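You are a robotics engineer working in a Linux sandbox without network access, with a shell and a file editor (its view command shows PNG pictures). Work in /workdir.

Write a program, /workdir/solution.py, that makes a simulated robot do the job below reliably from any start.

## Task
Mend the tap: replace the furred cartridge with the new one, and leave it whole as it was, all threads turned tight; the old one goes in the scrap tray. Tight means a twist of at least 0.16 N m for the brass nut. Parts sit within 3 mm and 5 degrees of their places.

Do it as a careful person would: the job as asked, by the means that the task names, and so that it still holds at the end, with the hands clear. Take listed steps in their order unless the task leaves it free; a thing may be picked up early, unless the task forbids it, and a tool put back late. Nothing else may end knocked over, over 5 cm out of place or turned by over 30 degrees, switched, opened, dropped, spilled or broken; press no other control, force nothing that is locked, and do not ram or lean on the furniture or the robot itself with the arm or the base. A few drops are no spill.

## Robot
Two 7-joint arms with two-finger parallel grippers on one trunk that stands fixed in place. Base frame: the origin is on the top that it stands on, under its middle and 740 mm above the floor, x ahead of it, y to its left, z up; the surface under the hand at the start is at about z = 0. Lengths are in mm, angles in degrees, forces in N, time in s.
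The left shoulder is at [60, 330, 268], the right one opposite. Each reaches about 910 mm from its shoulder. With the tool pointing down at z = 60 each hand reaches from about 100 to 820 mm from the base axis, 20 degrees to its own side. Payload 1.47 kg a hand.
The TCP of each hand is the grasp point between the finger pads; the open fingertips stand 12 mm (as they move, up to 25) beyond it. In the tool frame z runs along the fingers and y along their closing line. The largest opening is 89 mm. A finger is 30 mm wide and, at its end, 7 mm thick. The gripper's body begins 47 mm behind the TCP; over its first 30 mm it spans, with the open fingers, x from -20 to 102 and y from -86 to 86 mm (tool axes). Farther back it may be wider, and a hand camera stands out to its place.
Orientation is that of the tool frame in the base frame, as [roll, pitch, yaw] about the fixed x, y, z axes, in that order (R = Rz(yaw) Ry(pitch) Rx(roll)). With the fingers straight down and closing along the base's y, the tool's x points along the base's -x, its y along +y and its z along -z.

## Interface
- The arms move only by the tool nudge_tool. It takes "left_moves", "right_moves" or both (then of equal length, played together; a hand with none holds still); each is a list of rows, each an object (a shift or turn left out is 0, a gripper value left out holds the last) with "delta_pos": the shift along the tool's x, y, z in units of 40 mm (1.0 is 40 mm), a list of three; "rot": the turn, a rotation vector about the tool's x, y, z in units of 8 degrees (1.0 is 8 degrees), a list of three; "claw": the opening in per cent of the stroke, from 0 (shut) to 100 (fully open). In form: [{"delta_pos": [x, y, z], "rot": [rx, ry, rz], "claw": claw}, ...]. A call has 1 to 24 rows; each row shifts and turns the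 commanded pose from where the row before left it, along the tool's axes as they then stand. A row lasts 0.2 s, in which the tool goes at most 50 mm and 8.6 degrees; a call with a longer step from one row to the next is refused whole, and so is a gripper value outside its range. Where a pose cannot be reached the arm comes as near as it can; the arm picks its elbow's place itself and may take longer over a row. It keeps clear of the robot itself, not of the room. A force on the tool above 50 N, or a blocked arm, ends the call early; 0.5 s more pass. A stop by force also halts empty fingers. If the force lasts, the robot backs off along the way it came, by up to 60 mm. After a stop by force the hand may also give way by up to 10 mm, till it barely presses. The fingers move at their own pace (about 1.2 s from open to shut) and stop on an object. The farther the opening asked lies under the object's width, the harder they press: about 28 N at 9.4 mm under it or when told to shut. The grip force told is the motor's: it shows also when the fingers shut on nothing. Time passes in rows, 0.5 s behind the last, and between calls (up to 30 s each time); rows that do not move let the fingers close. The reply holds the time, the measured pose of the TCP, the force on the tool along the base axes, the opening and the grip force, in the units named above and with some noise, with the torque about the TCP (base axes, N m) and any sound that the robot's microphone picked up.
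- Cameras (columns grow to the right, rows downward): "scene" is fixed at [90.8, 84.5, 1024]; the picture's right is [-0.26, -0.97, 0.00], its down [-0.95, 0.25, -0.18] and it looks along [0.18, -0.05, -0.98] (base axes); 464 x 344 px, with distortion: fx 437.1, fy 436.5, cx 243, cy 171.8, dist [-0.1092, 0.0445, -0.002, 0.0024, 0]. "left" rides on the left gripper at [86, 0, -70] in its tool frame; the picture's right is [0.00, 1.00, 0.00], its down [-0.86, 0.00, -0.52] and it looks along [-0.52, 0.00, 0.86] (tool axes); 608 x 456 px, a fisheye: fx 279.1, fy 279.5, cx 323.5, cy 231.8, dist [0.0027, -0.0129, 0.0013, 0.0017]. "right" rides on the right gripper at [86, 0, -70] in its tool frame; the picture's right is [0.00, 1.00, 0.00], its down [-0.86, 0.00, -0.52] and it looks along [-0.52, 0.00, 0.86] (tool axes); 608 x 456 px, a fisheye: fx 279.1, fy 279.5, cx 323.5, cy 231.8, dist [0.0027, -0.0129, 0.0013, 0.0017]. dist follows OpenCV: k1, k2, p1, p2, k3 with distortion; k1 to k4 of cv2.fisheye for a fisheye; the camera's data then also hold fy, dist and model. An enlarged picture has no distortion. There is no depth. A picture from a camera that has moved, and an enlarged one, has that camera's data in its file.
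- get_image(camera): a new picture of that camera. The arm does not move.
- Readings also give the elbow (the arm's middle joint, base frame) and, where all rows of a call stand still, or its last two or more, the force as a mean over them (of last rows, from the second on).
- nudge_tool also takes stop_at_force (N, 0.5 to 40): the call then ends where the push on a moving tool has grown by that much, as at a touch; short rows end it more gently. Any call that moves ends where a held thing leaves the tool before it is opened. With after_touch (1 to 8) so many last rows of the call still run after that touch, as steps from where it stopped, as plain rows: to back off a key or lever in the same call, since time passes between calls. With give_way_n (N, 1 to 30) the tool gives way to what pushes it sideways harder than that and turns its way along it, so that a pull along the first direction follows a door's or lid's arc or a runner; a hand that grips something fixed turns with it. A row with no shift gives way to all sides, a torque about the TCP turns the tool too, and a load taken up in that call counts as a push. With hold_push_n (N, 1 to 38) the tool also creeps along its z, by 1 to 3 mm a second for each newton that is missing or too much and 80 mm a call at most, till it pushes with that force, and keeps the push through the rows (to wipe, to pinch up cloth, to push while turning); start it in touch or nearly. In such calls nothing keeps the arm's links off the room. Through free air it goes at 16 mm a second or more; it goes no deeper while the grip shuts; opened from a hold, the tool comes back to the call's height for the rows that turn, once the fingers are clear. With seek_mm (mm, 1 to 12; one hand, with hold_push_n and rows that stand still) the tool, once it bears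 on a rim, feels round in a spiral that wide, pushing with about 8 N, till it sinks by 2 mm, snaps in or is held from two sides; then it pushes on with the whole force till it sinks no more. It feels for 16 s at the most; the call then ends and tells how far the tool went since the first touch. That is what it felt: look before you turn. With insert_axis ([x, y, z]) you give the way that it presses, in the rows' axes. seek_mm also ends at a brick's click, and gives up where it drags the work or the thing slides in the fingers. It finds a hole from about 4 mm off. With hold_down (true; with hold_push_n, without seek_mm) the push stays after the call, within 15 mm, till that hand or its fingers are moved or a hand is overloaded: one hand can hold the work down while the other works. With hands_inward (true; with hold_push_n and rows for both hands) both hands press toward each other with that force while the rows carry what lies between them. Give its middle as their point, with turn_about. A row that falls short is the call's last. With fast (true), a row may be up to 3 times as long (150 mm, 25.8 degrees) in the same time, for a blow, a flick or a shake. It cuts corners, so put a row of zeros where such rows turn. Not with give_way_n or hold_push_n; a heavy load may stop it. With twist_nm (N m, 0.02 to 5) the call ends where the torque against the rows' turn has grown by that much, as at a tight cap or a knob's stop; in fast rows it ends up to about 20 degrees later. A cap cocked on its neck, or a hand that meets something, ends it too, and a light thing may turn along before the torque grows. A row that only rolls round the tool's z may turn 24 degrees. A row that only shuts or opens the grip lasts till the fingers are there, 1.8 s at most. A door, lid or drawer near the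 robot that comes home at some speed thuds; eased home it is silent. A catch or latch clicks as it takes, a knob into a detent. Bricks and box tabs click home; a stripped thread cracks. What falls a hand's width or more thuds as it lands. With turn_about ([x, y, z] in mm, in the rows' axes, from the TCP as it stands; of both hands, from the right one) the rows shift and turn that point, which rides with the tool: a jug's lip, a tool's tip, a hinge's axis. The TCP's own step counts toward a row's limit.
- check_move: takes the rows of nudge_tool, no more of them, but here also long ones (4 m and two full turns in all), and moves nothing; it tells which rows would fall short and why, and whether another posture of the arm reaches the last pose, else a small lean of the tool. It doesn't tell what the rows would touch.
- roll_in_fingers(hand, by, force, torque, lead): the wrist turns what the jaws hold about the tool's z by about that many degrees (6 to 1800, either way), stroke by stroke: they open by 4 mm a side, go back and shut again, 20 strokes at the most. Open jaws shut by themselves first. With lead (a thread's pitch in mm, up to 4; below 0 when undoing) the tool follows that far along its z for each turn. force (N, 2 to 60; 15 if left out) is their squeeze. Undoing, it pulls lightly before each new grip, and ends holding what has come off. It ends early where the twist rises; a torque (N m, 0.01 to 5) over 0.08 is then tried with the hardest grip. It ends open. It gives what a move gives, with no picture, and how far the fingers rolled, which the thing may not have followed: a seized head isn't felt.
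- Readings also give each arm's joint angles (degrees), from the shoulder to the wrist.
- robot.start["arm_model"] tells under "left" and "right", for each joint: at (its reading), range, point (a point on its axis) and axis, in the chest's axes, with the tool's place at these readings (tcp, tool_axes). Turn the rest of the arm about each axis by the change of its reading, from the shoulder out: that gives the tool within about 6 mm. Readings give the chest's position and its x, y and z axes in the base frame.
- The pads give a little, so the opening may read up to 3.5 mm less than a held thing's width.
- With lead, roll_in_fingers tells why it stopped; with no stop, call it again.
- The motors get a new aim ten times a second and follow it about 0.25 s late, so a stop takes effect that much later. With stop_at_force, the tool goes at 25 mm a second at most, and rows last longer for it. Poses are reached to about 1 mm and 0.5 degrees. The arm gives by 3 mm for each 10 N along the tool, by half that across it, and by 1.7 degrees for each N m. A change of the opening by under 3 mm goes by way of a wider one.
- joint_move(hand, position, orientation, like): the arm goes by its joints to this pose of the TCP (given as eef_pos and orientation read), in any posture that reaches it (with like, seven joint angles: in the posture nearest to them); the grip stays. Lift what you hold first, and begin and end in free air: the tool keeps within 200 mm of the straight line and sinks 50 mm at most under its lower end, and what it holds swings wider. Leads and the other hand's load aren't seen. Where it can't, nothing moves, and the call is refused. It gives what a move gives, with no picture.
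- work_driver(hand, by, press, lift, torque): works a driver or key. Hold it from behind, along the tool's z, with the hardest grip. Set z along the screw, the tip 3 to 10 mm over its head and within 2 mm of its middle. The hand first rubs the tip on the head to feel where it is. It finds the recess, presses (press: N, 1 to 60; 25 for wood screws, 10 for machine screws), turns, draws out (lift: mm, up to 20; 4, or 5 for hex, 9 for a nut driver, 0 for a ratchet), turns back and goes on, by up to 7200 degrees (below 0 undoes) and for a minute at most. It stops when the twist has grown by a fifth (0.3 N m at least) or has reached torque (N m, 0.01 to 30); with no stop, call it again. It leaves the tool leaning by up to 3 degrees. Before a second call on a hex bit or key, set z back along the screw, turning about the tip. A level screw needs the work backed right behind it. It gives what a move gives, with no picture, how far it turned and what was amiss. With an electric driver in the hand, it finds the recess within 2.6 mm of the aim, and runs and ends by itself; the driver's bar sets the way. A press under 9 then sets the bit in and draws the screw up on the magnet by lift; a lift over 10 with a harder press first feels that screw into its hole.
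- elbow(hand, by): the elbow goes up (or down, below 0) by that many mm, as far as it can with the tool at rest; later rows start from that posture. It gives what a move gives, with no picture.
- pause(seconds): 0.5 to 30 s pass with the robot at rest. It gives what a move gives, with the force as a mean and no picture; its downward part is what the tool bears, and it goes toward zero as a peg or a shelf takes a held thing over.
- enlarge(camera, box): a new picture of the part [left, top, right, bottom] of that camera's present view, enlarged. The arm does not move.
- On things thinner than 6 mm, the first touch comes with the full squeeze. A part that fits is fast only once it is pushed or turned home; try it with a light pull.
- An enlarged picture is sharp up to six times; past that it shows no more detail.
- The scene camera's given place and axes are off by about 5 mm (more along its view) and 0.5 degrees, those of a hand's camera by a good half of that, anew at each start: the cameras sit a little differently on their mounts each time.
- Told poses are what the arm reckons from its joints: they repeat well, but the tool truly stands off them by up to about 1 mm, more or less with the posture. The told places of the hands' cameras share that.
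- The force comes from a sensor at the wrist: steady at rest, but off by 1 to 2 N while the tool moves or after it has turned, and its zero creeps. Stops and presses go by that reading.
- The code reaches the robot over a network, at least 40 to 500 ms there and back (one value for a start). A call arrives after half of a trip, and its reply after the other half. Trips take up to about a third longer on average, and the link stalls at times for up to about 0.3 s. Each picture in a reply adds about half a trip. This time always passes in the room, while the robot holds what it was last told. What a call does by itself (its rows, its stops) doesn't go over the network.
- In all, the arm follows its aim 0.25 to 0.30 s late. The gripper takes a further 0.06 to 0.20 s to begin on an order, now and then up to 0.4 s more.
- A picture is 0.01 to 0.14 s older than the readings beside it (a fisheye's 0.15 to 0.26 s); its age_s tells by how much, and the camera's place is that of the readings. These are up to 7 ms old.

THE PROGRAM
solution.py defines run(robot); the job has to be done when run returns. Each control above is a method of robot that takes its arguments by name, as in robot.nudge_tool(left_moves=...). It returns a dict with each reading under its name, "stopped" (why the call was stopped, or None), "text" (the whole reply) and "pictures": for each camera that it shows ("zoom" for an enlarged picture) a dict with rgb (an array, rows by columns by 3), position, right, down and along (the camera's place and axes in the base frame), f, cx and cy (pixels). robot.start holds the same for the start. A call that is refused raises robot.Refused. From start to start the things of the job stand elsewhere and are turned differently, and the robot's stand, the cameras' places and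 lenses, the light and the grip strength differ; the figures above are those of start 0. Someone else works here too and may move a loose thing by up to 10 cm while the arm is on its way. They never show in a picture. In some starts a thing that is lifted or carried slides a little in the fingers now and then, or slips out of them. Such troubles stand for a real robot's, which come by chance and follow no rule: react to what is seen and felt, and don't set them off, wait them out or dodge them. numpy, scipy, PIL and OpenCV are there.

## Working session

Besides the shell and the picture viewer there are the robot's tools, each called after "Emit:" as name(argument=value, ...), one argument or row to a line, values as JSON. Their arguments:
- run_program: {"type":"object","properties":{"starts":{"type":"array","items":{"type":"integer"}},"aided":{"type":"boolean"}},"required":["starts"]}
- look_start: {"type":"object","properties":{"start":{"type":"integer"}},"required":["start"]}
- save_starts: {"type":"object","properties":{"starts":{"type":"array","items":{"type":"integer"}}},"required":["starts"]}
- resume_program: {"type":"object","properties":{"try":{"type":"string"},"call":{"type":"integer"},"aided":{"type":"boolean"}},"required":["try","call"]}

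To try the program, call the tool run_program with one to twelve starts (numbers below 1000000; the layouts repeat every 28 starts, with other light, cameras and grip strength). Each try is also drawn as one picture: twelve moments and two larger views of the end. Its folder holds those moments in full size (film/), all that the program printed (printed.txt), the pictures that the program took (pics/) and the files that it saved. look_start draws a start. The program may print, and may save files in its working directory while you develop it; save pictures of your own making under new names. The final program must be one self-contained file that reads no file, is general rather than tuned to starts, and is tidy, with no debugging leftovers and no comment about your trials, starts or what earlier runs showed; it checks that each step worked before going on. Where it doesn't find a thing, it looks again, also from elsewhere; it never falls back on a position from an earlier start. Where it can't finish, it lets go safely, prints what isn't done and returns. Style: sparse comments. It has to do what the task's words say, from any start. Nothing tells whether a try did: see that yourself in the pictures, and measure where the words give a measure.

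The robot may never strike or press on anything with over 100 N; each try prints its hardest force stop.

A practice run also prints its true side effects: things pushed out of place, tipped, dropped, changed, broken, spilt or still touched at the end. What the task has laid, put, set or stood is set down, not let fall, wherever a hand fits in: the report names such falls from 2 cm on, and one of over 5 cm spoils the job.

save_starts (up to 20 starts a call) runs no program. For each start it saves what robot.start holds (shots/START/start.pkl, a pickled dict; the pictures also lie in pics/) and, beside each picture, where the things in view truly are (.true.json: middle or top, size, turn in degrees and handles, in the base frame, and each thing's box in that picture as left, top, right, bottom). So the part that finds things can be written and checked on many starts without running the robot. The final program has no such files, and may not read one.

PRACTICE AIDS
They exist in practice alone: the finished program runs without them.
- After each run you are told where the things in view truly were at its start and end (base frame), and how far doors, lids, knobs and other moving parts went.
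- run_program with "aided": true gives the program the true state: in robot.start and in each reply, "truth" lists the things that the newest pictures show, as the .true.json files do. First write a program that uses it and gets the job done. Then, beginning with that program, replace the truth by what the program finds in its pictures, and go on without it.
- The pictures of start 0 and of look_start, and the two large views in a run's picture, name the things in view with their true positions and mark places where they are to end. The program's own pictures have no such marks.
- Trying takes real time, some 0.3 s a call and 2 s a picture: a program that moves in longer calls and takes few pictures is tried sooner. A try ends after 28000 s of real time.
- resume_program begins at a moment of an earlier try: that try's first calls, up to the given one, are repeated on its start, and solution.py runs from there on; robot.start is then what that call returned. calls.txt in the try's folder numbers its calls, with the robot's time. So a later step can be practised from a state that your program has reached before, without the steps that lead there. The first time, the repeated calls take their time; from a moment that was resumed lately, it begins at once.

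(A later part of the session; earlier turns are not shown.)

```bash
cd /workdir; ls; cat build.sh; cat src/a_geom.py src/b_vision.py
```

```text
__pycache__
build.sh
dev.py
exp.py
final.py
last.sh
lib.py
mont.py
pics
runs
shapes_tmp.py
shots
solution.py
src
start0
t1.py
t2.py
t2b.py
t3.py
t4.py
t5.py
t6.py
t7.py
v
cd /workdir; cat src/a_geom.py src/b_vision.py src/c_hand.py src/d_bench.py src/e_job.py > final.py
cp final.py solution.py
for f in "$@"; do cat src/$f >> solution.py; done
python3 -m pyflakes solution.py 2>/dev/null | head; python3 -c "import solution" && wc -l solution.py
"""Replace the cartridge of a mixer tap, with the right hand and its camera."""
from dataclasses import dataclass, replace
from functools import cached_property

import cv2
import numpy as np
from scipy import ndimage
from scipy.optimize import least_squares
from scipy.spatial.transform import Rotation

X, Y, UP = np.eye(3)
FLAT = X + Y


def turn(vector):
    return Rotation.from_rotvec(np.array(vector, float), degrees=True).as_matrix()


def turn_of(rot):
    return Rotation.from_matrix(rot).as_rotvec(degrees=True)


def unit(v):
    return v / (np.linalg.norm(v, axis=-1, keepdims=True) + 1e-12)


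def wrap(angle):
    return (angle + 180) % 360 - 180


def heading(v):
    return float(np.degrees(np.arctan2(v[1], v[0])))


def toward(yaw):
    return np.array([np.cos(np.radians(yaw)), np.sin(np.radians(yaw)), 0])


def down(yaw):
    """Fingers straight down, with the hand camera on the side that yaw names."""
    return turn(UP * yaw) @ np.diag([1., -1, -1])


@dataclass(frozen=True, eq=False)
class Pose:
    pos: np.ndarray
    rot: np.ndarray

    def __call__(self, points):
        return np.asarray(points, float) @ self.rot.T + self.pos

    def __matmul__(self, other):
        return Pose(self(other.pos), self.rot @ other.rot)

    def inverse(self):
        return Pose(-self.pos @ self.rot, self.rot.T)

    def shifted(self, by):
        return Pose(self.pos + by, self.rot)

    @property
    def yaw(self):
        return heading(self.rot[:, 0])

    @property
    def lean(self):
        return float(np.degrees(np.arccos(np.clip(self.rot[2, 2], -1, 1))))


def upright(pos, yaw=0.):
    return Pose(np.array(pos, float), turn(UP * yaw))


def lying(pos, yaw):
    """A turned part on its side, with its top toward yaw."""
    return Pose(np.array(pos, float), turn(UP * yaw) @ turn(Y * 90))


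@dataclass(frozen=True, eq=False)
class Shape:
    """A turned body: its outer profile and sharp rims as (radius, height), in mm."""
    profile: tuple
    rims: tuple
    bore: float = 0.
    lines: tuple = ()

    @property
    def radius(self):
        return max(r for r, _ in self.profile)

    @property
    def height(self):
        return self.profile[-1][1]

    def hides(self, points):
        radii, heights = np.array(self.profile).T
        r, z = np.hypot(points[..., 0], points[..., 1]), points[..., 2]
        solid = r < np.interp(z, heights, radii) - .15
        return solid & (r > self.bore + .15 * np.sign(self.bore)) & (z > heights[0] + .1) & (z < heights[-1] - .1)

    def edges(self, eye):
        points, tangents = [], []
        for r, z in self.rims:
            a = np.linspace(0, 2 * np.pi, int(24 + 1.5 * r), endpoint=False)
            points.append(np.c_[r * np.cos(a), r * np.sin(a), np.full_like(a, z)])
            tangents.append(np.c_[-np.sin(a), np.cos(a), 0 * a])
        lines = list(self.lines)
        for (r, z0), (r1, z1) in zip(self.profile, self.profile[1:]):
            if r == r1 and z1 - z0 > 6 and np.hypot(*eye[:2]) > 1.2 * r:
                for sign in (-1, 1):
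                    side = r * toward(heading(eye) + sign * np.degrees(np.arccos(r / np.hypot(*eye[:2]))))
                    lines.append((side + UP * (z0 + 1), side + UP * (z1 - 1)))
        for a, b in np.array(lines, float).reshape(-1, 2, 3):
            n = int(np.linalg.norm(b - a) / 3.5) + 2
            points.append(np.linspace(a, b, n))
            tangents.append(np.tile(unit(b - a), (n, 1)))
        return np.vstack(points), np.vstack(tangents)


def visible_edges(stack, eye):
    """Edge points and tangents of (shape, height) pairs on one axis, seen from eye."""
    found = [(shape.edges(eye - UP * z), z) for shape, z in stack]
    points = np.vstack([p + UP * z for (p, _), z in found])
    tangents = np.vstack([t for (_, t), _ in found])
    rays = points[:, None] + unit(eye - points)[:, None] * np.geomspace(.6, 110, 28)[:, None]
    hidden = np.any([shape.hides(rays - UP * z).any(1) for shape, z in stack], 0)
    return points[~hidden], tangents[~hidden]


@dataclass(frozen=True, eq=False)
class Fit:
    pose: Pose
    match: float


class View:
    """One picture, its camera, and the fitting of shapes to its edges."""
    BINS = 12

    def __init__(self, picture, mount_error):
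        self.data, self.rgb = picture, np.asarray(picture['rgb'])
        self.told = Pose(np.array(picture['position'], float),
                         np.array([picture['right'], picture['down'], picture['along']], float).T)
        self.remount(mount_error)
        self.focal = np.array([picture['f'], picture.get('fy') or picture['f']])
        self.centre = np.array([picture['cx'], picture['cy']])
        self.fisheye = picture.get('model') == 'fisheye'
        self.spread_maps = {}

    def remount(self, error):
        self.camera = self.told @ Pose(np.array(error[:3]), turn(error[3:]))

    def lens_angle(self, t):
        k = self.data['dist']
        return t * (1 + t ** 2 * (k[0] + t ** 2 * (k[1] + t ** 2 * (k[2] + t ** 2 * k[3]))))

    def project(self, points):
        p = (points - self.camera.pos) @ self.camera.rot
        if self.fisheye:
            r = np.hypot(p[..., 0], p[..., 1]) + 1e-9
            scale = self.lens_angle(np.arctan2(r, p[..., 2])) / r
        else:
            scale = 1 / np.maximum(p[..., 2], 1)
        return p[..., :2] * scale[..., None] * self.focal + self.centre

    @staticmethod
    def sample(image, pixels):
        return ndimage.map_coordinates(image, [pixels[..., 1], pixels[..., 0]], order=1)

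    def inside(self, pixels, margin=3):
        return ((pixels > margin) & (pixels < np.array(self.rgb.shape[1::-1]) - margin - 1)).all(-1)

    def colours(self, points):
        """Log red/green, log blue/green and log green at points; NaN outside the picture."""
        logs = np.log(cv2.GaussianBlur(self.rgb.astype(np.float32), (0, 0), .8) + 8)
        pixels = self.project(points)
        red, green, blue = (self.sample(logs[..., k], pixels) for k in range(3))
        return np.where(self.inside(pixels)[..., None], np.stack([red - green, blue - green, green], -1), np.nan)

    @cached_property
    def tensor(self):
        image = np.sqrt(self.rgb.astype(np.float32) / 255)
        grey = image.mean(2, keepdims=True)
        image = cv2.GaussianBlur(grey + 1.7 * (image - grey), (0, 0), .7 if self.fisheye else 1.2)
        gx, gy = (cv2.Sobel(image, cv2.CV_32F, dx, 1 - dx, scale=1 / 8) for dx in (1, 0))
        return [(a * b).mean(2) for a, b in ((gx, gx), (gx, gy), (gy, gy))]

    @staticmethod
    def strength(xx, xy, yy, nx, ny):
        across = xx * nx * nx + 2 * xy * nx * ny + yy * ny * ny
        return np.sqrt(np.maximum(across - 5 * (xx + yy - across), 0))

    @cached_property
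    def direction_maps(self):
        maps = []
        for a in np.arange(self.BINS) * np.pi / self.BINS:
            s = self.strength(*self.tensor, float(np.cos(a)), float(np.sin(a)))
            maps.append(s * s / (s * s + .012 ** 2))
        return maps

    def spread(self, reach):
        if reach not in self.spread_maps:
            kernel = cv2.getStructuringElement(cv2.MORPH_ELLIPSE, (2 * reach + 1,) * 2)
            self.spread_maps[reach] = np.pad([cv2.dilate(m, kernel) for m in self.direction_maps], ((0, 0), (1, 1), (1, 1)))
        return self.spread_maps[reach]

    def outline(self, stack, pose):
        points, tangents = visible_edges(stack, pose.inverse()(self.camera.pos))
        pixels = self.project(pose(points))
        along = unit(self.project(pose(points + .1 * tangents)) - pixels)
        return points, pixels, np.c_[-along[:, 1], along[:, 0]]

    def pixels_per_mm(self, point):
        return np.linalg.norm(self.project(point + self.camera.rot[:, 0]) - self.project(point))

    def scan(self, stack, pose, reach, step):
        """Best of the shifts on a grid; reach gives three half-widths as vectors."""
        steps = [np.linspace(-1, 1, 2 * int(np.ceil(np.linalg.norm(r) / step)) + 1) for r in reach]
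        shifts = np.stack(np.meshgrid(*steps), -1).reshape(-1, 3) @ np.array(reach)
        points, _, normals = self.outline(stack, pose)
        keep = slice(None, None, len(points) // 130 + 1)
        bins = np.rint(np.arctan2(normals[keep, 1], normals[keep, 0]) * self.BINS / np.pi).astype(int) % self.BINS
        points = pose(points[keep])
        maps = self.spread(int(np.clip(round(.45 * step * self.pixels_per_mm(points.mean(0))), 0, 10)))
        scores = []
        for chunk in np.array_split(shifts, len(shifts) // 4000 + 1):
            pixels = np.rint(self.project(points + chunk[:, None])).astype(int) + 1
            u, v = np.clip(pixels[..., 0], 0, maps.shape[2] - 1), np.clip(pixels[..., 1], 0, maps.shape[1] - 1)
            scores.append(maps[bins, v, u].mean(1))
        scores = np.concatenate(scores)
        return Fit(pose.shifted(shifts[scores.argmax()]), float(scores.max()))

    def nearest_edges(self, pixels, normals, reach):
        offsets = np.arange(-reach - 1, reach + 1.1, .5)
        probes = pixels[:, None] + normals[:, None] * offsets[:, None]
        s = self.strength(*(self.sample(t, probes) for t in self.tensor), normals[:, :1], normals[:, 1:])
        a, b, c = s[:, :-2], s[:, 1:-1], s[:, 2:]
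        worth = (b >= a) * (b > c) * b * b / (b * b + .008 ** 2) * self.inside(pixels)[:, None]
        rows, best = np.arange(len(s)), (worth * np.exp(-(offsets[1:-1] / reach) ** 2)).argmax(1)
        a, b, c = a[rows, best], b[rows, best], c[rows, best]
        return offsets[best + 1] + .25 * (a - c) / np.minimum(a - 2 * b + c, -1e-9), worth[rows, best]

    def refine(self, stack, pose, play, frame=np.eye(3), reach=1.5):
        """Least-squares fit; play gives the likely shifts (mm) and turns (degrees) in frame."""
        play, total = np.array(play, float), np.zeros(6)
        pivot = UP * (stack[-1][1] + stack[-1][0].height / 2)
        scale = self.pixels_per_mm(pose(pivot))

        def moved(pose, by):
            rot = turn(frame @ by[3:]) @ pose.rot
            return Pose(pose(pivot) + frame @ by[:3] - rot @ pivot, rot)

        for window in np.geomspace(max(reach * scale, 2.5), 2, 6):
            points, pixels, normals = self.outline(stack, pose)
            gaps, worth = self.nearest_edges(pixels, normals, window)
            slopes = np.array([((self.project(moved(pose, .01 * e)(points)) - pixels) * normals).sum(1) * 100
                               for e in np.eye(6)]).T * play
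            step = np.zeros(6)
            for _ in range(5):
                weights = worth / (1 + ((gaps - slopes @ step) / (.3 * window)) ** 2) ** 2 / (.5 * window) ** 2
                step = np.linalg.solve(slopes.T @ (slopes * weights[:, None]) + np.eye(6), slopes.T @ (gaps * weights) - total)
            total += step
            pose = moved(pose, step * play)
        _, pixels, normals = self.outline(stack, pose)
        gaps, worth = self.nearest_edges(pixels, normals, 2)
        return Fit(pose, float(np.mean(worth * np.exp(-(gaps / max(1., .2 * scale)) ** 2))))

    def best_fit(self, stack, guesses, play):
        """Scan round every guess, and fit from the three most promising."""
        reach = np.diag([2 * play[0], 2 * play[1], 0.])
        scans = sorted((self.scan(stack, pose, reach, max(play[0] / 4, 1.5)) for pose in guesses), key=lambda f: -f.match)
        close = np.minimum(play, [3, 3, 4, 5, 5, 5])
        return max((self.fit(stack, scan.pose, close) for scan in scans[:3]), key=lambda f: f.match)

    def fit(self, stack, pose, play, frame=np.eye(3)):
        """Scan twice the play round pose, then refine."""
        reach = 2 * np.array(play[:3], float)
        step = max(reach.max() / 10, .7)
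        while True:
            pose = self.scan(stack, pose, (frame * reach).T, step).pose
            if step < 1:
                return self.refine(stack, pose, play, frame)
            reach, step = np.minimum(reach, 2.5 * step), max(step / 2, .7)


def overhang(opening):
    """How far the fingertips stand beyond the TCP."""
    return float(np.interp(opening, [0, 10, 24, 35, 44, 54, 70, 89], [24.6, 25.3, 25.3, 24.9, 23.8, 22.4, 18.8, 12.2]))


@dataclass(frozen=True, eq=False)
class Part:
    name: str
    shape: Shape
    seat: float  # height of its foot on the tap
    entry: float  # height of its foot where the fit becomes close
    hold: float  # fingertips above its foot
    tint: str

    @property
    def stack(self):
        return [(self.shape, 0)]

    @property
    def width(self):
        return 2 * self.shape.radius

    @property
    def middle(self):
        return UP * self.shape.height / 2

    @property
    def grip(self):
        """The tool's pose in the part's frame, when it is held from above."""
        return Pose(UP * (self.hold + overhang(self.width)), down(0))


CARTRIDGE = Shape(((16.3, 0), (17.5, 1.2), (17.5, 38.7), (16.4, 40), (12, 40.01), (12, 52.4), (10.5, 54), (5, 54.01),
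                   (5, 82.8), (3.8, 84)),
                  ((17.5, 1.2), (17.5, 9.8), (17.5, 38.7), (12, 40), (12, 52.4), (5, 54), (5, 82.8), (3.8, 84)))
HANDLE = tuple(((24, y, 15), (87, y, 15)) for y in (-9, 9)) + (((89, -7, 15), (89, 7, 15)),)
OLD = Part('furred cartridge', CARTRIDGE, 117, 135, 23, 'brown')
NEW = replace(OLD, name='new cartridge', tint='blue')
NUT = Part('nut', Shape(((23.75, 0), (23.75, 32), (22.75, 33)),
                        ((23.75, 0), (23.75, 32), (22.75, 33), (12.6, 33)), 12.6), 127.4, 141, 13, 'yellow')
SHROUD = Part('shroud', Shape(((27, 0), (27, 39), (25, 43), (20, 46)),
                              ((27, 0), (27, 39), (25, 43), (20, 46), (12.8, 46)), 12.8), 123, 160, 20, 'chrome')
LEVER = Part('lever', Shape(((22, 0), (22, 17), (19, 20)), ((22, 17), (19, 20), (5.4, 20)), 5.4, HANDLE),
             170.8, 201, 2, 'chrome')
CAP = Part('cap', Shape(((12, 0), (12, 12), (10, 14)), ((12, 0), (12, 12), (10, 14))), 191, 201, 2.5, 'red')
NECK = (Shape(((27, 0), (27, 63), (20.2, 63.01), (20.2, 75)), ((27, 63), (17.9, 73.8), (19.1, 75), (20.2, 75)), 17.9), 60)
STEM = (Shape(((5, 0), (5, 8.8), (3.8, 10)), ((5, 8.8), (3.8, 10))), 191)
PLATE_TOP, BOARD_TOP, TRAY_FLOOR = 45.5, 8., 4.
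PLATE = (Shape(((27, 0), (27.1, 120)), (), lines=tuple(
    line for s in (-1, 1) for line in (((-67, 70 * s, 0), (67, 70 * s, 0)), ((75 * s, -62, 0), (75 * s, 62, 0))))), PLATE_TOP)
```

```bash
cd /workdir; cat src/c_hand.py src/d_bench.py
```

```text
class Failed(Exception):
    """A step cannot be finished."""


class Retry(Exception):
    """The part is not where it should be; it has to be found and taken again."""


class Hand:
    """Moves in base coordinates, tracking the commanded pose to which the rows are relative."""

    def __init__(self, robot, side):
        self.robot, self.side = robot, side
        self.loaded = False
        self.mount_error = np.zeros(6)
        self.read(robot.start)
        self.aim, self.trust = self.pose, 1
        self.lens = View(robot.start['pictures'][side], self.mount_error)
        self.mount = self.pose.inverse() @ self.lens.told

    def read(self, reply):
        def value(key):
            return np.array(reply[f'{self.side}_{key}'], float)

        self.pose = Pose(value('eef_pos'), Rotation.from_euler('xyz', value('orientation'), degrees=True).as_matrix())
        self.force, self.moment = value('contact_force'), value('moment')
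        self.width, self.wrist = float(value('width')), value('joint angles')[6]
        self.text = reply['text']

    def resync(self):
        self.aim, self.trust = self.pose, 0

    def play(self, rows, **options):
        """Returns whether the rows were stopped early."""
        for i in range(0, len(rows), 24):
            reply = self.robot.nudge_tool(**{f'{self.side}_moves': rows[i:i + 24]}, **options)
            self.read(reply)
            if reply['stopped']:
                self.resync()
                break
        if self.loaded and (self.width < 4 or 'left the' in str(reply['stopped'])):
            self.loaded = False
            raise Retry('it slipped out of the fingers')
        return bool(reply['stopped'])

    def spin(self, start, goal):
        """The turn from start to goal, the way round that suits the wrist's range."""
        spin = turn_of(start.rot.T @ goal.rot)
        if abs(spin[2]) > 60 and abs(self.wrist + spin[2]) > 180:
            spin *= 1 - 360 / np.linalg.norm(spin)
        return spin

    def move(self, goal, step=40, opening=None, settle=0, free=True, **options):
        """A straight, eased move; free says that it ends touching nothing."""
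        shift, spin = goal.pos - self.aim.pos, self.spin(self.aim, goal)
        count = max(np.linalg.norm(shift) / step, np.linalg.norm(spin) / 8, 1e-6)
        tail = [.4, .15, .04] if step > 6 and count > .3 else []
        body = max(count - sum(tail), 0)
        parts = np.array([body / np.ceil(body) for _ in range(int(np.ceil(body)))] + tail)
        rows, rot = [], self.aim.rot
        for part in parts / parts.sum():
            rows.append({'delta_pos': (rot.T @ shift * part / 40).tolist(), 'rot': (spin * part / 8).tolist()})
            rot = rot @ turn(spin * part)
        if opening is not None:
            rows[0]['claw'] = min(100, opening / .89)
        self.aim = goal
        stopped = self.play(rows + [{'delta_pos': [0, 0, 0]}] * settle, **options)
        if free and not stopped:
            self.trust = min(self.trust + 1, 4)
            self.aim = Pose(goal.pos + (self.pose.pos - goal.pos) / self.trust,
                            goal.rot @ turn(turn_of(goal.rot.T @ self.pose.rot) / self.trust))
        return stopped

    def rise(self, height, **options):
        return self.move(self.aim.shifted(UP * height), **options)

    def roll(self, angle, rise=0., step=22, **options):
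        """Turn about the tool's axis; above 0 is clockwise from above."""
        count = max(1, int(np.ceil(abs(angle) / step)))
        self.aim = self.aim @ Pose(-UP * rise, turn(UP * angle))
        return self.play([{'rot': [0, 0, angle / count / 8], 'delta_pos': [0, 0, -rise / count / 40]}] * count, **options)

    def reaches(self, poses):
        rows = [{'delta_pos': (a.rot.T @ (b.pos - a.pos) / 40).tolist(), 'rot': (turn_of(a.rot.T @ b.rot) / 8).tolist()}
                for a, b in zip([self.aim, *poses], poses)]
        rows[0]['rot'] = (self.spin(self.aim, poses[0]) / 8).tolist()
        return 'fall short' not in self.robot.check_move(**{f'{self.side}_moves': rows})['text']

    def open(self, opening):
        self.loaded = False
        self.play([{'claw': min(100, opening / .89)}])

    def shut(self, width):
        self.play([{'claw': 0}])
        if not width - 4 < self.width < width + 2.5:
            raise Retry('the fingers did not close on it')
        self.loaded = True

    def picture(self):
        return View(self.robot.get_image(camera=self.side)['pictures'][self.side], self.mount_error)

    def zoom(self, point, radius):
        local = (self.pose @ self.mount).inverse()(point)
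        size = np.array(self.lens.rgb.shape[1::-1])
        half = np.clip(self.lens.focal[0] * np.arctan(radius / np.linalg.norm(local)), 40, 190)
        middle = np.clip(self.lens.project(self.lens.told(local)), half, size - half)
        box = [int(v) for v in (*(middle - half), *(middle + half))]
        return View(self.robot.enlarge(camera=self.side, box=box)['pictures']['zoom'], self.mount_error)


@dataclass(frozen=True, eq=False)
class Block:
    """An obstacle: a rounded rectangle that reaches up to top."""
    pose: Pose
    half: tuple
    radius: float
    top: float

    def distance(self, points):
        local = np.abs(self.pose.inverse()(points)[..., :2]) - self.half
        return np.linalg.norm(np.maximum(local, 0), axis=-1) - self.radius


def hull(opening):
    """Points on the outside of the hand and wrist, in the tool frame."""
    half = opening / 2
    points = [(x, s * y, overhang(opening)) for x in (-15, 15) for y in (half, half + 12) for s in (-1, 1)]
    points += [(x, s * y, z) for x in (-20, 20) for y, z in ((half + 40, -15), (86, -47)) for s in (-1, 1)]
    points += [(x, y, -47) for x in (-25, 20, 65, 105) for y in (-45, 0, 45)]
    points += [55 * toward(a) - UP * z for z in (120, 190, 260) for a in range(0, 360, 60)]
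    return np.array(points, float)


class Bench:
    """A map of the table, seen from above: its colours and where it is bare."""
    CELL = 4.
    CORNER = np.array([0., -600, 0])
    SIZE = (170, 280)

    def __init__(self, views):
        i, j = np.indices(self.SIZE)
        self.cells = self.CORNER + self.CELL * np.stack([i, j, 0 * i], -1)
        colours = np.array([view.colours(self.cells) for view in views])[..., :2]
        warmth = colours[..., 0] - colours[..., 1]
        self.board, self.wood = (np.median(colours[np.abs(warmth - np.nanpercentile(warmth, share)) < .15], 0)
                                 for share in (4, 70))
        self.level = np.full(self.SIZE, np.nan)
        for view in views:
            level = self.bare(view)
            self.level = np.where(np.isfinite(level), level, self.level)

    def index(self, points):
        cell = np.rint((points - self.CORNER) / self.CELL).astype(int)
        return tuple(np.clip(cell[..., k], 0, self.SIZE[k] - 1) for k in range(2))

    def tones(self, view, points):
        """Warmth (board 0, wood 1), yellowness (red below 0) and log brightness against the bench."""
        colours = view.colours(points)
        span, chroma = self.wood - self.board, colours[..., :2] - self.board
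        warmth = chroma @ span / (span @ span)
        plain = colours[..., 2][(np.abs(warmth - 1) < .25) | (np.abs(warmth) < .15)]
        return warmth, chroma @ unit(span[::-1] * [1, -1]), colours[..., 2] - (np.median(plain) if plain.size else 0)

    def bare(self, view):
        """Height of the bare table or board in each cell, NaN where the view shows something else."""
        warmth, yellow, _ = self.tones(view, self.cells + UP * BOARD_TOP / 2)
        plain = np.abs(yellow) < .13
        return np.select([plain & (np.abs(warmth - 1.02) < .34), plain & (np.abs(warmth) < .16)], [0, BOARD_TOP], np.nan)

    def tinted(self, view, tint, height):
        warmth, yellow, light = self.tones(view, self.cells + UP * height)
        return {'red': yellow < -.25,
                'yellow': (yellow > .14) & (warmth > .8),
                'blue': np.clip(-5 * np.nan_to_num(warmth) - .4, 0, 1),
                'chrome': (np.abs(warmth - .42) < .2) & (light > -.5),
                'brown': (warmth > .65) & (light < -.4)}[tint]

    def spots(self, view, tint, height, allowed=True):
        """Places where the tint is densest, best first."""
        density = ndimage.gaussian_filter(1. * self.tinted(view, tint, height) * allowed, 12 / self.CELL)
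        peaks = (density == ndimage.maximum_filter(density, 11)) & (density > .02)
        return self.cells[peaks][np.argsort(-density[peaks])]

    def tray(self, view):
        """Pose of the yellow patch that has the tray's size, long side along x."""
        patches = ndimage.binary_fill_holes(ndimage.binary_closing(self.tinted(view, 'yellow', 30), iterations=2))
        labels, count = ndimage.label(ndimage.binary_opening(patches, iterations=2))
        for label in range(1, count + 1):
            (x, y), sides, angle = cv2.minAreaRect(self.cells[labels == label][:, :2].astype(np.float32))
            if np.abs(np.sort(sides) - [84, 128]).max() < 18:
                return upright([x, y, self.support([x, y, 0], 50)], angle if sides[0] > sides[1] else angle + 90)
        return None

    def support(self, point, radius):
        """Height of what a thing of that radius would stand on at point."""
        near = self.level[np.linalg.norm((self.cells - point) * FLAT, axis=-1) < radius + 30]
        return BOARD_TOP if (near == BOARD_TOP).sum() > (near == 0).sum() else 0.

    def flat_room(self):
        """Distance from each cell to the edge of the table, the board or a thing."""
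        return self.CELL * sum(ndimage.distance_transform_edt(ndimage.median_filter(self.level == z, 3)) for z in (0, BOARD_TOP))

    def mark_unknown(self, blocks):
        """Whatever is neither bare nor one of the known blocks counts as tall."""
        known = np.isfinite(self.level) | np.any([block.distance(self.cells) < 30 for block in blocks], 0)
        self.unknown_room = self.CELL * ndimage.distance_transform_edt(~ndimage.binary_opening(~known, iterations=2))

    def room(self, points, blocks):
        """Least sideways gap between each set of points and anything that stands as high."""
        gaps = np.where(points[..., 2] < 280, self.unknown_room[self.index(points)] + .15 * points[..., 2] - 15, 99)
        for block in blocks:
            gaps = np.minimum(gaps, np.where(points[..., 2] < block.top + 8, block.distance(points), 99))
        return gaps.min(-1)
```

```bash
cd /workdir; cat src/e_job.py
```

```text
GOOD = .45  # share of a shape's edges that a picture has to show
CLEAR = 220.  # the hand and its load travel above this height
YAWS = range(-90, 166, 15)
LOOKOUTS = ((330, 60), (330, -220), (260, -80), (400, -80), (330, 230), (400, -380))


class Job:
    def __init__(self, robot):
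        self.hand, self.spare = Hand(robot, 'right'), Hand(robot, 'left')
        self.on_tap = [OLD, NUT, SHROUD, LEVER, CAP]
        self.where = {}
        self.strays = []
        self.bench = self.tap = self.tray = None
        self.part = self.held = None

    # Getting about

    def blocks(self, but=None):
        blocks = [Block(self.tap, (75, 70), 2, PLATE_TOP), Block(self.tap, (0, 0), 28, 205),
                  Block(self.tap @ upright(90 * X), (70, 0), 15, 140), Block(self.tap @ upright(45 * X), (45, 0), 10, 192),
                  Block(self.tray, (62, 40), 4, 38), Block(upright(10 * X), (15, 0), 45, 400), *self.strays]
        blocks += [Block(upright([60, y, 0]), (0, 0), 68, 400) for y in (-330, 330)]
        if but is not OLD:
            blocks.append(Block(self.tray, (0, 0), 20, 100))
        for part, pose in self.where.items():
            if part is but:
                continue
            middle, radius, half = pose(part.middle), part.shape.radius, part.shape.height / 2
            if 45 < pose.lean < 135:
                blocks.append(Block(upright(middle, heading(pose.rot[:, 2])), (half, radius), 0, middle[2] + radius))
            else:
                blocks.append(Block(upright(middle), (0, 0), radius, middle[2] + half))
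            if part is LEVER:
                blocks.append(Block(upright(pose(45 * X), pose.yaw), (40, 0), 10, middle[2] + half))
        return blocks

    def above(self, tool):
        hang = 25 if self.held is None else max(25, *self.held([0 * UP, 2 * self.part.middle])[:, 2] + 5)
        return Pose(tool.pos * FLAT + UP * max(CLEAR + hang, tool.pos[2]), tool.rot)

    def go(self, tool, opening=None):
        """Up, across and down to the pose."""
        hand = self.hand
        legs = [tool]
        if np.linalg.norm((tool.pos - hand.aim.pos) * FLAT) > 30 or np.linalg.norm(hand.spin(hand.aim, tool)) > 25:
            legs = [self.above(hand.aim), self.above(tool), tool]
        for leg in legs:
            last = leg is tool
            if last or np.linalg.norm(leg.pos - hand.aim.pos) > 5 and np.linalg.norm(leg.pos - tool.pos) > 5:
                hand.move(leg, opening=opening if last else None, settle=2 * last)
                if np.linalg.norm(hand.pose.pos - leg.pos) > 12:
                    raise Retry('the arm fell short')

    def easiest(self, tools, part, opening, like):
        """The reachable tool pose with the most room round the hand."""
        room = self.bench.room(np.array([tool(hull(opening)) for tool in tools]), self.blocks(but=part))
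        cost = np.array([abs(wrap(tool.yaw - like)) / 20 for tool in tools]) - np.minimum(room, 25)
        for i in np.argsort(cost):
            if self.hand.reaches([self.above(tools[i]), tools[i]]):
                return tools[i]
        raise Failed(f'the {part.name} is out of reach')

    def free_places(self, points, radius, part, near):
        """Bare, flat places sorted by cost, for points (per yaw) that need room round them."""
        bench = self.bench
        flat = bench.flat_room()[::3, ::3]
        places = (bench.cells + UP * bench.level[..., None])[::3, ::3][flat > radius + 12]
        reach = np.linalg.norm(places[:, :2] - [60, -330], axis=1)
        places = places[(reach > 235) & (reach < 620) & (places[:, 0] > 140) & (places[:, 0] < 500)]
        blocks, options = self.blocks(but=part), []
        for yaw, cloud in points.items():
            room = bench.room(places[:, None] + cloud, blocks)
            cost = np.linalg.norm(places - near, axis=1) + .6 * abs(wrap(yaw - self.tap.yaw)) - 12 * np.minimum(room, 32)
            options += [(c, place, yaw) for c, place, r in zip(cost, places, room) if r > 8]
        return [(place, yaw) for _, place, yaw in sorted(options, key=lambda option: option[0])]

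    # Looking

    def lookouts(self, first=()):
        for x, y in (*first, *LOOKOUTS):
            tool = Pose(np.array([np.clip(x, 240, 420), np.clip(y, -400, 250), 400.]), down(165) @ turn(20 * Y))
            if self.hand.aim.pos[2] < CLEAR + 20:
                self.hand.move(self.above(self.hand.aim))
            self.hand.move(tool, opening=None if self.part else 89, settle=1)
            yield self.hand.picture()

    def tap_stack(self):
        return [(part.shape, part.seat) for part in self.on_tap if part in (NUT, SHROUD, LEVER, CAP)][-3:]

    def survey(self):
        self.spare.move(Pose(np.array([260., 560, 400]), down(180)))
        views = []
        for view in self.lookouts():
            views.append(view)
            if len(views) < 2:
                continue
            self.bench = Bench(views)
            self.tray = self.bench.tray(view) or self.tray or self.bench.tray(views[0])
            if self.tray:
                break
        else:
            raise Failed('the scrap tray was not found')
        self.find_tap(views[0])
        self.calibrate()
        self.bench.mark_unknown(self.blocks())
        self.search(NEW, [(330, -100)])
        self.bench.mark_unknown(self.blocks())

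    def find_tap(self, first):
        """By its red cap."""
        stack = [(replace(shape, lines=()), z) for shape, z in self.tap_stack()]
        spots = [spot for spot in self.bench.spots(first, 'red', 203) if spot[0] > 140]
        for view in self.lookouts([spot[:2] + [55, 0] for spot in spots[:1]]):
            for spot in [spot for spot in self.bench.spots(view, 'red', 203) if spot[0] > 140][:3]:
                close = self.hand.zoom(spot + UP * 170, 120)
                fit = close.fit(stack, upright(spot), (7, 7, 3, 0, 0, 0))
                if fit.match > .35:
                    turns = [upright(fit.pose.pos, yaw) for yaw in range(0, 360, 4)]
                    pose = close.best_fit([PLATE, *self.tap_stack()], turns, (1, 1, 1, 0, 0, 2)).pose
                    self.tap = upright(pose.pos * FLAT, pose.yaw)
                    return
        raise Failed('the tap was not found')

    def calibrate(self):
        """Find how the camera sits on its mount, by viewing the tap from several sides and heights."""
        stack = [(replace(shape, lines=()), z) for shape, z in self.tap_stack()]
        sights = []
        for yaw, height in ((160, 400), (160, 265), (40, 265), (-80, 265), (40, 400), (self.tap.yaw, 265)):
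            self.hand.move(Pose(self.tap.pos + UP * height, down(yaw)), settle=2)
            view = self.hand.zoom(self.tap(UP * 185), 48)
            fit = view.fit(stack, self.tap, (5, 5, 4, 0, 0, 0))
            if fit.match > .4:
                sights.append((view, view.camera.inverse()(fit.pose(UP * 195))))
        if len(sights) < 4:
            raise Failed('the tap cannot be seen well enough')

        def misfit(values):
            out = [values[:3] / 3, values[3:6] / .3, [(values[8] - 195) / .7]]
            for view, seen in sights:
                view.remount(values[:6])
                miss = view.camera.inverse()(values[6:]) - seen
                along = miss @ unit(seen)
                out += [(miss - along * unit(seen)) / .15, [along / .8]]
            return np.concatenate(out)

        values = least_squares(misfit, np.r_[np.zeros(6), self.tap(UP * 195)], loss='soft_l1').x
        self.hand.mount_error = values[:6]
        self.tap = upright(values[6:] * FLAT, self.tap.yaw)
        self.where = {part: self.tap.shifted(UP * part.seat) for part in self.on_tap}

    def sight_tap(self):
        """Update the tap's pose from where the hand is, or else from above."""
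        stack = [NECK] + [(part.shape, part.seat) for part in self.on_tap]
        top = self.on_tap[-1].seat + self.on_tap[-1].shape.height if self.on_tap else 135
        for attempt in range(3):
            view = self.hand.zoom(self.tap(UP * (top - 15)), 55)
            fit = view.fit(stack, self.tap, (2.5, 2.5, .4, 0, 0, 0))
            if fit.match > .4:
                plate = view.refine([PLATE], fit.pose, (1, 1, 2, 0, 0, 2), reach=3)
                self.tap = upright(fit.pose.pos, plate.pose.yaw if plate.match > .15 else self.tap.yaw)
                return view
            back = self.tap.inverse() @ self.hand.aim
            self.hand.move(self.hand.aim.shifted(UP * 90 + attempt * 40 * X), settle=2)
            turns = [upright(self.tap.pos, self.tap.yaw + yaw) for yaw in range(-40, 41, 5)]
            self.tap = self.hand.zoom(self.tap(UP * 100), 190).best_fit([PLATE, *stack], turns, (55, 55, 0, 0, 0, 3)).pose
            self.go(self.tap @ back)
        raise Failed('the tap is no longer seen')

    def guesses(self, part, spot):
        """Ways in which the part may rest at that spot."""
        on_plate = np.abs(self.tap.inverse()(spot)[:2]).max() < 72
        floor = spot * FLAT + UP * (PLATE_TOP if on_plate else 5)
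        yaws = range(0, 360, 8)
        if part is LEVER:
            return [[upright(floor - 10 * toward(yaw), yaw) for yaw in yaws]]
        side = floor + UP * part.shape.radius
        return [[upright(floor)], [lying(side - min(part.middle[2], 25) * toward(yaw), yaw) for yaw in yaws]]

    def search(self, part, first):
        """Look for the part all over the bench, by its colour first and then by its edges."""
        bench = self.bench
        others = [block for block in self.blocks(but=part) if block.top != PLATE_TOP and block.top != 38]
        allowed = np.all([block.distance(bench.cells) > 0 for block in others], 0) & (bench.unknown_room > 0)
        height = min(part.shape.height, 25) + 4
        for view in self.lookouts(first):
            for spot in bench.spots(view, part.tint, height, allowed)[:4]:
                close = self.hand.zoom(spot + UP * height, 75)
                fit = max((close.best_fit(part.stack, poses, (14, 14, 5, 3, 3, 5)) for poses in self.guesses(part, spot)),
                          key=lambda f: f.match)
                if fit.match > GOOD:
                    self.where[part] = fit.pose
                    return
        raise Failed(f'the {part.name} was not found')

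    def look_at(self, part, pose):
        """The part's pose if it is near the given one, else None."""
        view = self.hand.zoom(pose(part.middle), max(part.width, part.shape.height * .8) / 2 + (30 if part is LEVER else 20))
        fit = view.fit(part.stack, pose, (5, 5, 3, 1.5, 1.5, 4))
        return fit.pose if fit.match > GOOD else None

    def look_in_hand(self):
        """Measure how the part sits in the fingers."""
        part, hand = self.part, self.hand
        view = hand.zoom((hand.pose @ self.held)(part.middle), max(part.width, part.shape.height) / 2 + 18)
        tool = view.told @ hand.mount.inverse()
        fits = []
        for pitch in (0, 8, -8, 16, -16, 25, -25, 35, -35):
            swing = Pose(12 * UP, turn(pitch * Y)) @ upright(-12 * UP)
            fits.append(view.fit(part.stack, tool @ swing @ self.held, (5, .8, 6, .5, 4, 2), tool.rot))
            if fits[-1].match > .6:
                break
        fit = max(fits, key=lambda f: f.match)
        if fit.match > .4:
            self.held = tool.inverse() @ fit.pose
        return fit.match > .4

    # Taking and setting down

    def grips(self, part, pose):
        if pose.lean < 45:
            yaws = (pose.yaw, pose.yaw + 180) if part is LEVER else (self.tap.yaw, *YAWS)
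            return [upright(pose.pos, yaw) @ part.grip for yaw in yaws]
        yaw = heading(pose.rot[:, 2])
        middle = pose(UP * min(part.middle[2], 22))
        tcp = middle + UP * (overhang(part.width) - min(part.shape.radius - 2.5, 14))
        return [Pose(tcp, down(yaw)), Pose(tcp, down(yaw + 180))]

    def hover(self, part):
        """Bring the open hand over the part; returns the pose from which to grip it."""
        opening = part.width + 24
        for _ in range(4):
            pose = self.where[part]
            grips = self.grips(part, pose)
            tool = grips[0] if pose.pos[2] > 100 else self.easiest(grips, part, opening, self.tap.yaw)
            top = max(pose(2 * part.middle)[2], 85)
            self.go(Pose(tool.pos * FLAT + UP * (top + 48), tool.rot), opening)
            seen = self.look_at(part, pose)
            if seen:
                self.where[part] = seen
                return min(self.grips(part, seen), key=lambda grip: abs(wrap(grip.yaw - tool.yaw)))
            self.search(part, [pose.pos[:2] + [55, 0]])
        raise Failed(f'the {part.name} cannot be made out')

    def grasp(self, part, tool):
        hand, pose = self.hand, self.where[part]
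        top = pose(2 * part.middle)[2] if pose.lean < 45 else pose.pos[2] + part.shape.radius
        hand.move(Pose(tool.pos * FLAT + UP * hand.aim.pos[2], tool.rot), step=20)
        hand.move(Pose(tool.pos * FLAT + UP * (top + 34), tool.rot), step=25)
        if hand.move(tool, step=5, settle=1, stop_at_force=8):
            raise Retry('the fingers met something')
        hand.shut(part.width)
        if pose.lean < 45 and part is not LEVER:
            pose = upright(pose.pos, tool.yaw)
        self.part, self.held = part, hand.pose.inverse() @ pose

    def take(self, part):
        tool = self.hover(part)
        if self.where[part].lean > 45:
            self.stand_up(part, tool)
            tool = self.hover(part)
            if self.where[part].lean > 45:
                raise Retry('it does not stand')
        self.grasp(part, tool)
        on_tap = self.where[part].pos[2] > 100
        if on_tap and part is NUT:
            self.unscrew()
        if part in self.on_tap:
            self.on_tap.remove(part)
        if on_tap:
            foot = (self.hand.aim @ self.held).pos[2]
            if self.hand.rise(max(part.entry + 4 - foot, 5), step=2 if part is CAP else 4, free=False, stop_at_force=20):
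                self.hand.open(part.width + 16)
                raise Retry('it sticks')
        self.hand.move(self.above(self.hand.aim), step=25)

    def release(self):
        hand = self.hand
        self.where[self.part] = hand.pose @ self.held
        hand.open(hand.width + 16)
        self.part = self.held = None

    def set_down(self, place):
        """Lower the held part to that pose until it rests, and let go."""
        hand = self.hand
        hand.move((place @ self.held.inverse()).shifted(UP * 60), settle=2)
        seen = self.look_in_hand()
        tool = place @ self.held.inverse()
        hand.move(tool.shifted(UP * (14 if seen else 50)), step=20)
        if not hand.move(tool.shifted(-UP * 14), step=1.6, stop_at_force=3, free=False):
            raise Retry('it found no rest')
        self.release()

    def is_bare(self, place, radius):
        """Look whether the place is still free; what lies there becomes an obstacle."""
        near = np.linalg.norm((self.bench.cells - place) * FLAT, axis=-1) < radius
        taken = ndimage.binary_opening(np.isnan(self.bench.bare(self.hand.picture())), iterations=2) & near
        if taken.any():
            self.strays.append(Block(upright(self.bench.cells[taken].mean(0)), (0, 0), 45, 95))
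        return not taken.any()

    def park(self, part):
        outline = [1.3 * part.shape.radius * toward(a) for a in range(0, 360, 45)] + [x * X for x in (50, 85) if part is LEVER]
        cloud = np.vstack([self.held.inverse()(hull(part.width + 24)), outline])
        points = {yaw: upright(0 * X, yaw)(cloud) for yaw in (self.tap.yaw, *YAWS[::2])}
        for _ in range(4):
            for spot, yaw in self.free_places(points, part.shape.radius, part, self.tap.pos - 100 * Y)[:200:8]:
                tool = upright(spot, yaw) @ self.held.inverse()
                if self.hand.reaches([self.above(tool), tool]):
                    break
            else:
                break
            self.go(self.above(tool @ upright(75 * Y * (part is LEVER))))
            if self.is_bare(spot, part.shape.radius + 12):
                self.go(self.above(tool))
                self.set_down(upright(spot, yaw))
                return
        raise Failed(f'there is no room for the {part.name}')

    def stand_up(self, part, tool):
        """Lay the part in the open, take it with a leaning hand, and set it on its foot."""
        hand, opening = self.hand, part.width + 24
        rest = lying(UP * part.shape.radius, 0)
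        side = rest.inverse() @ Pose(np.array([33, 0, max(31, part.shape.radius + 11)]), down(0) @ turn(-20 * Y))
        self.grasp(part, tool)
        hand.move(self.above(hand.aim), step=25)
        along = heading(self.where[part].rot[:, 2])
        flat = Pose(rest.rot.T @ turn(-UP * along) @ (tool.pos - self.where[part].pos), rest.rot.T @ down(tool.yaw - along))
        self.held = flat.inverse()
        back = upright(-60 * UP)
        stations = [rest @ flat, rest @ side, side, side @ back]
        cloud = np.vstack([station(hull(opening)) for station in stations] + [[(x, 0, 5) for x in (0, 40, 85)]])
        points = {yaw: upright(0 * X, yaw)(cloud) for yaw in (*range(75, 151, 15), -45, -75)}
        for spot, yaw in self.free_places(points, 50, part, self.tap.pos - 250 * Y)[:400:10]:
            lay, pick, stand, leave = (upright(spot, yaw) @ station for station in stations)
            if hand.reaches([self.above(lay), lay]) and hand.reaches(
                    [self.above(pick), pick, pick.shifted(UP * 110), stand.shifted(UP * 110), stand, leave]):
                break
        else:
            raise Failed(f'there is no room to stand the {part.name} up')
        self.go(self.above(lay))
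        self.set_down(upright(spot, yaw) @ rest)
        self.go(pick.shifted(UP * 70), opening)
        seen = self.look_at(part, self.where[part])
        if not seen or np.linalg.norm(seen.pos - (upright(spot, yaw) @ rest).pos) > 30:
            raise Retry('it rolled away')
        place = upright(seen.pos * FLAT + UP * spot[2], heading(seen.rot[:, 2]))
        self.where[part] = place @ rest
        self.grasp(part, place @ rest @ side)
        hand.rise(110, step=25)
        hand.move((place @ side).shifted(UP * 110))
        self.set_down(place)
        hand.open(opening)
        hand.move(hand.aim @ back, step=15)
        hand.rise(140)
        hand.move(self.above(Pose(hand.aim.pos, down(yaw))))

    def scrap(self, part):
        for _ in range(4):
            floor = self.tray.shifted(UP * TRAY_FLOOR)
            tools = [upright(floor.pos, floor.yaw + yaw) @ self.held.inverse() for yaw in (90, 270, 60, 120, 240, 300)]
            tool = self.easiest(tools, part, part.width + 16, self.tap.yaw)
            self.go(self.above(tool))
            if self.sight_tray() < 12:
                self.set_down(upright(self.tray.pos + UP * TRAY_FLOOR, (tool @ self.held).yaw))
                self.hand.rise(85, settle=2)
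                self.where[part] = self.look_at(part, self.where[part]) or self.where[part]
                self.hand.move(self.above(self.hand.aim), settle=1)
                self.sight_tray()
                if not self.in_tray(part):
                    raise Retry('it is not in the tray')
                return
        raise Failed('the tray does not stay in place')

    def sight_tray(self):
        """Update the tray's pose; returns how far it has moved."""
        old, tray = self.tray, self.bench.tray(self.hand.picture())
        if not tray:
            tray = next(filter(None, map(self.bench.tray, self.lookouts([old.pos[:2] + [55, 0]]))), None)
        if not tray:
            raise Failed('the scrap tray is no longer seen')
        self.tray = tray
        return np.linalg.norm(tray.pos - old.pos)

    def in_tray(self, part):
        x, y, _ = self.tray.inverse()(self.where[part](UP * 20))
        return abs(x) < 52 and abs(y) < 30

    # Work on the tap

    def regrip_nut(self, axis, height, wrist):
        """Open, turn the wrist back to that angle and grip the nut again, centred on its axis."""
        hand = self.hand
        hand.open(62)
        hand.move(upright(axis * FLAT + UP * height, hand.aim.yaw) @ NUT.grip, step=2)
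        hand.roll(wrist - hand.wrist)
        hand.shut(NUT.width)

    def unscrew(self):
        hand, nut = self.hand, self.where[NUT].pos
        height = nut[2]
        for _ in range(11):
            if height > 130.7:
                start = hand.aim
                if not hand.rise(4, step=1, stop_at_force=4, free=False):
                    self.held = NUT.grip.inverse()
                    return
                hand.move(start, step=2, free=False)
            self.regrip_nut(nut, height, 110)
            if hand.roll(-240, rise=1):
                raise Retry('the nut does not turn')
            height = min(height + 1, 132.5)
        raise Failed('the nut does not come off')

    def tighten(self):
        hand = self.hand
        height = (hand.pose @ self.held).pos[2]
        for stroke in range(9):
            self.regrip_nut(self.tap.pos, height, -130)
            if stroke == 0:
                hand.rise(-1.2, step=1, free=False)
            height = max(height - 1, NUT.seat)
            slack = hand.moment[2]
            if hand.roll(240, rise=-1, step=10, twist_nm=.07):
                for _ in range(14):
                    hand.roll(3, step=1.5)
                    if hand.moment[2] - max(slack, 0) > .25:
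                        self.held = NUT.grip.inverse()
                        return
        raise Retry('the nut does not draw tight')

    def lower(self, part, tool):
        """Slide the held part onto the tap; returns whether it is home."""
        hand = self.hand
        slack = {NUT: 7.5, CAP: 3}.get(part, 1.3)
        hand.move(Pose(tool.pos * FLAT + UP * hand.aim.pos[2], tool.rot), step=10)
        if not hand.move(tool.shifted(UP * (part.entry - part.seat + 4)), step=5, settle=1, stop_at_force=5):
            hand.move(tool.shifted(-UP * 4), step=1 if part is CAP else 2, stop_at_force=5, free=False)
        if hand.pose.pos[2] - tool.pos[2] > slack:
            hand.play([{'delta_pos': [0, 0, 0]}] * 2, hold_push_n=8, seek_mm=3)
            hand.resync()
        return hand.pose.pos[2] - tool.pos[2] < slack

    def mount(self, part):
        hand = self.hand
        for _ in range(3):
            aside = [-25, 35 * (part is LEVER), 0]
            self.go(self.above(self.tap @ upright(aside) @ self.held.inverse()))
            if not self.look_in_hand() or (upright(0 * X) @ part.grip @ self.held).lean > 10:
                self.park(part)
                raise Retry('it sits askew in the fingers')
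            view = self.sight_tap()
            axis = self.tap
            if part in (LEVER, CAP):
                axis = view.refine([STEM], axis, (.5, .5, 0, 0, 0, 0), reach=.8).pose
            if self.lower(part, axis.shifted(UP * part.seat) @ self.held.inverse()):
                break
            hand.rise(CLEAR - (hand.aim @ self.held).pos[2], step=5)
        else:
            self.park(part)
            raise Retry('it does not go on')
        snapped = False
        if part is NUT:
            self.tighten()
        if part is CAP:
            snapped = 'snap' in hand.text
            hand.rise(-8, step=.5, free=False)
            snapped |= 'snap' in hand.text
        self.release()
        hand.move(Pose(hand.aim.pos * FLAT + UP * 252, hand.aim.rot), step=20, settle=2)
        seat = self.tap.shifted(UP * part.seat)
        seen = self.look_at(part, seat)
        if not seen:
            raise Retry('it is not seen on the tap')
        self.where[part] = seen
        miss = seen.pos - seat.pos
        if miss[2] > (1.5 if part is not CAP or snapped else .6) or np.linalg.norm(miss[:2]) > 2 or seen.lean > 4:
            raise Retry('it is not home')
        if part is LEVER and abs(wrap(seen.yaw - seat.yaw)) > 2.5:
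            raise Retry('it does not point along the spout')
        self.on_tap.append(part)

    def let_go(self):
        """Set down whatever is still held, and lift the open hand clear."""
        hand = self.hand
        if hand.loaded:
            hand.move(self.above(hand.aim), step=10)
            self.park(self.part)
        elif self.part:
            self.where[self.part] = hand.pose @ self.held
        self.part = self.held = None
        hand.open(min(max(hand.width + 16, 60), 89))
        hand.move(self.above(hand.aim), step=20)

    def transfer(self, part, deliver):
        for _ in range(5):
            try:
                self.take(part)
                deliver(part)
                return
            except Retry as trouble:
                print(f'{part.name}: {trouble}; trying again')
                self.let_go()
        raise Failed(f'the {part.name} cannot be handled')

    def steps(self):
        yield 'look over the bench', self.survey
        for part in (CAP, LEVER, SHROUD, NUT):
            yield f'take off the {part.name}', lambda part=part: self.transfer(part, self.park)
        yield 'put the furred cartridge in the tray', lambda: self.transfer(OLD, self.scrap)
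        for part in (NEW, NUT, SHROUD, LEVER, CAP):
            yield f'fit the {part.name}', lambda part=part: self.transfer(part, self.mount)


def run(robot):
    job = Job(robot)
    steps = list(job.steps())
    try:
        while steps:
            steps[0][1]()
            steps.pop(0)
    except (Failed, Retry, robot.Refused) as trouble:
        print(f'Stopped: {trouble}. Not done: ' + ', '.join(name for name, _ in steps))
        job.let_go()
    job.hand.rise(70)
```

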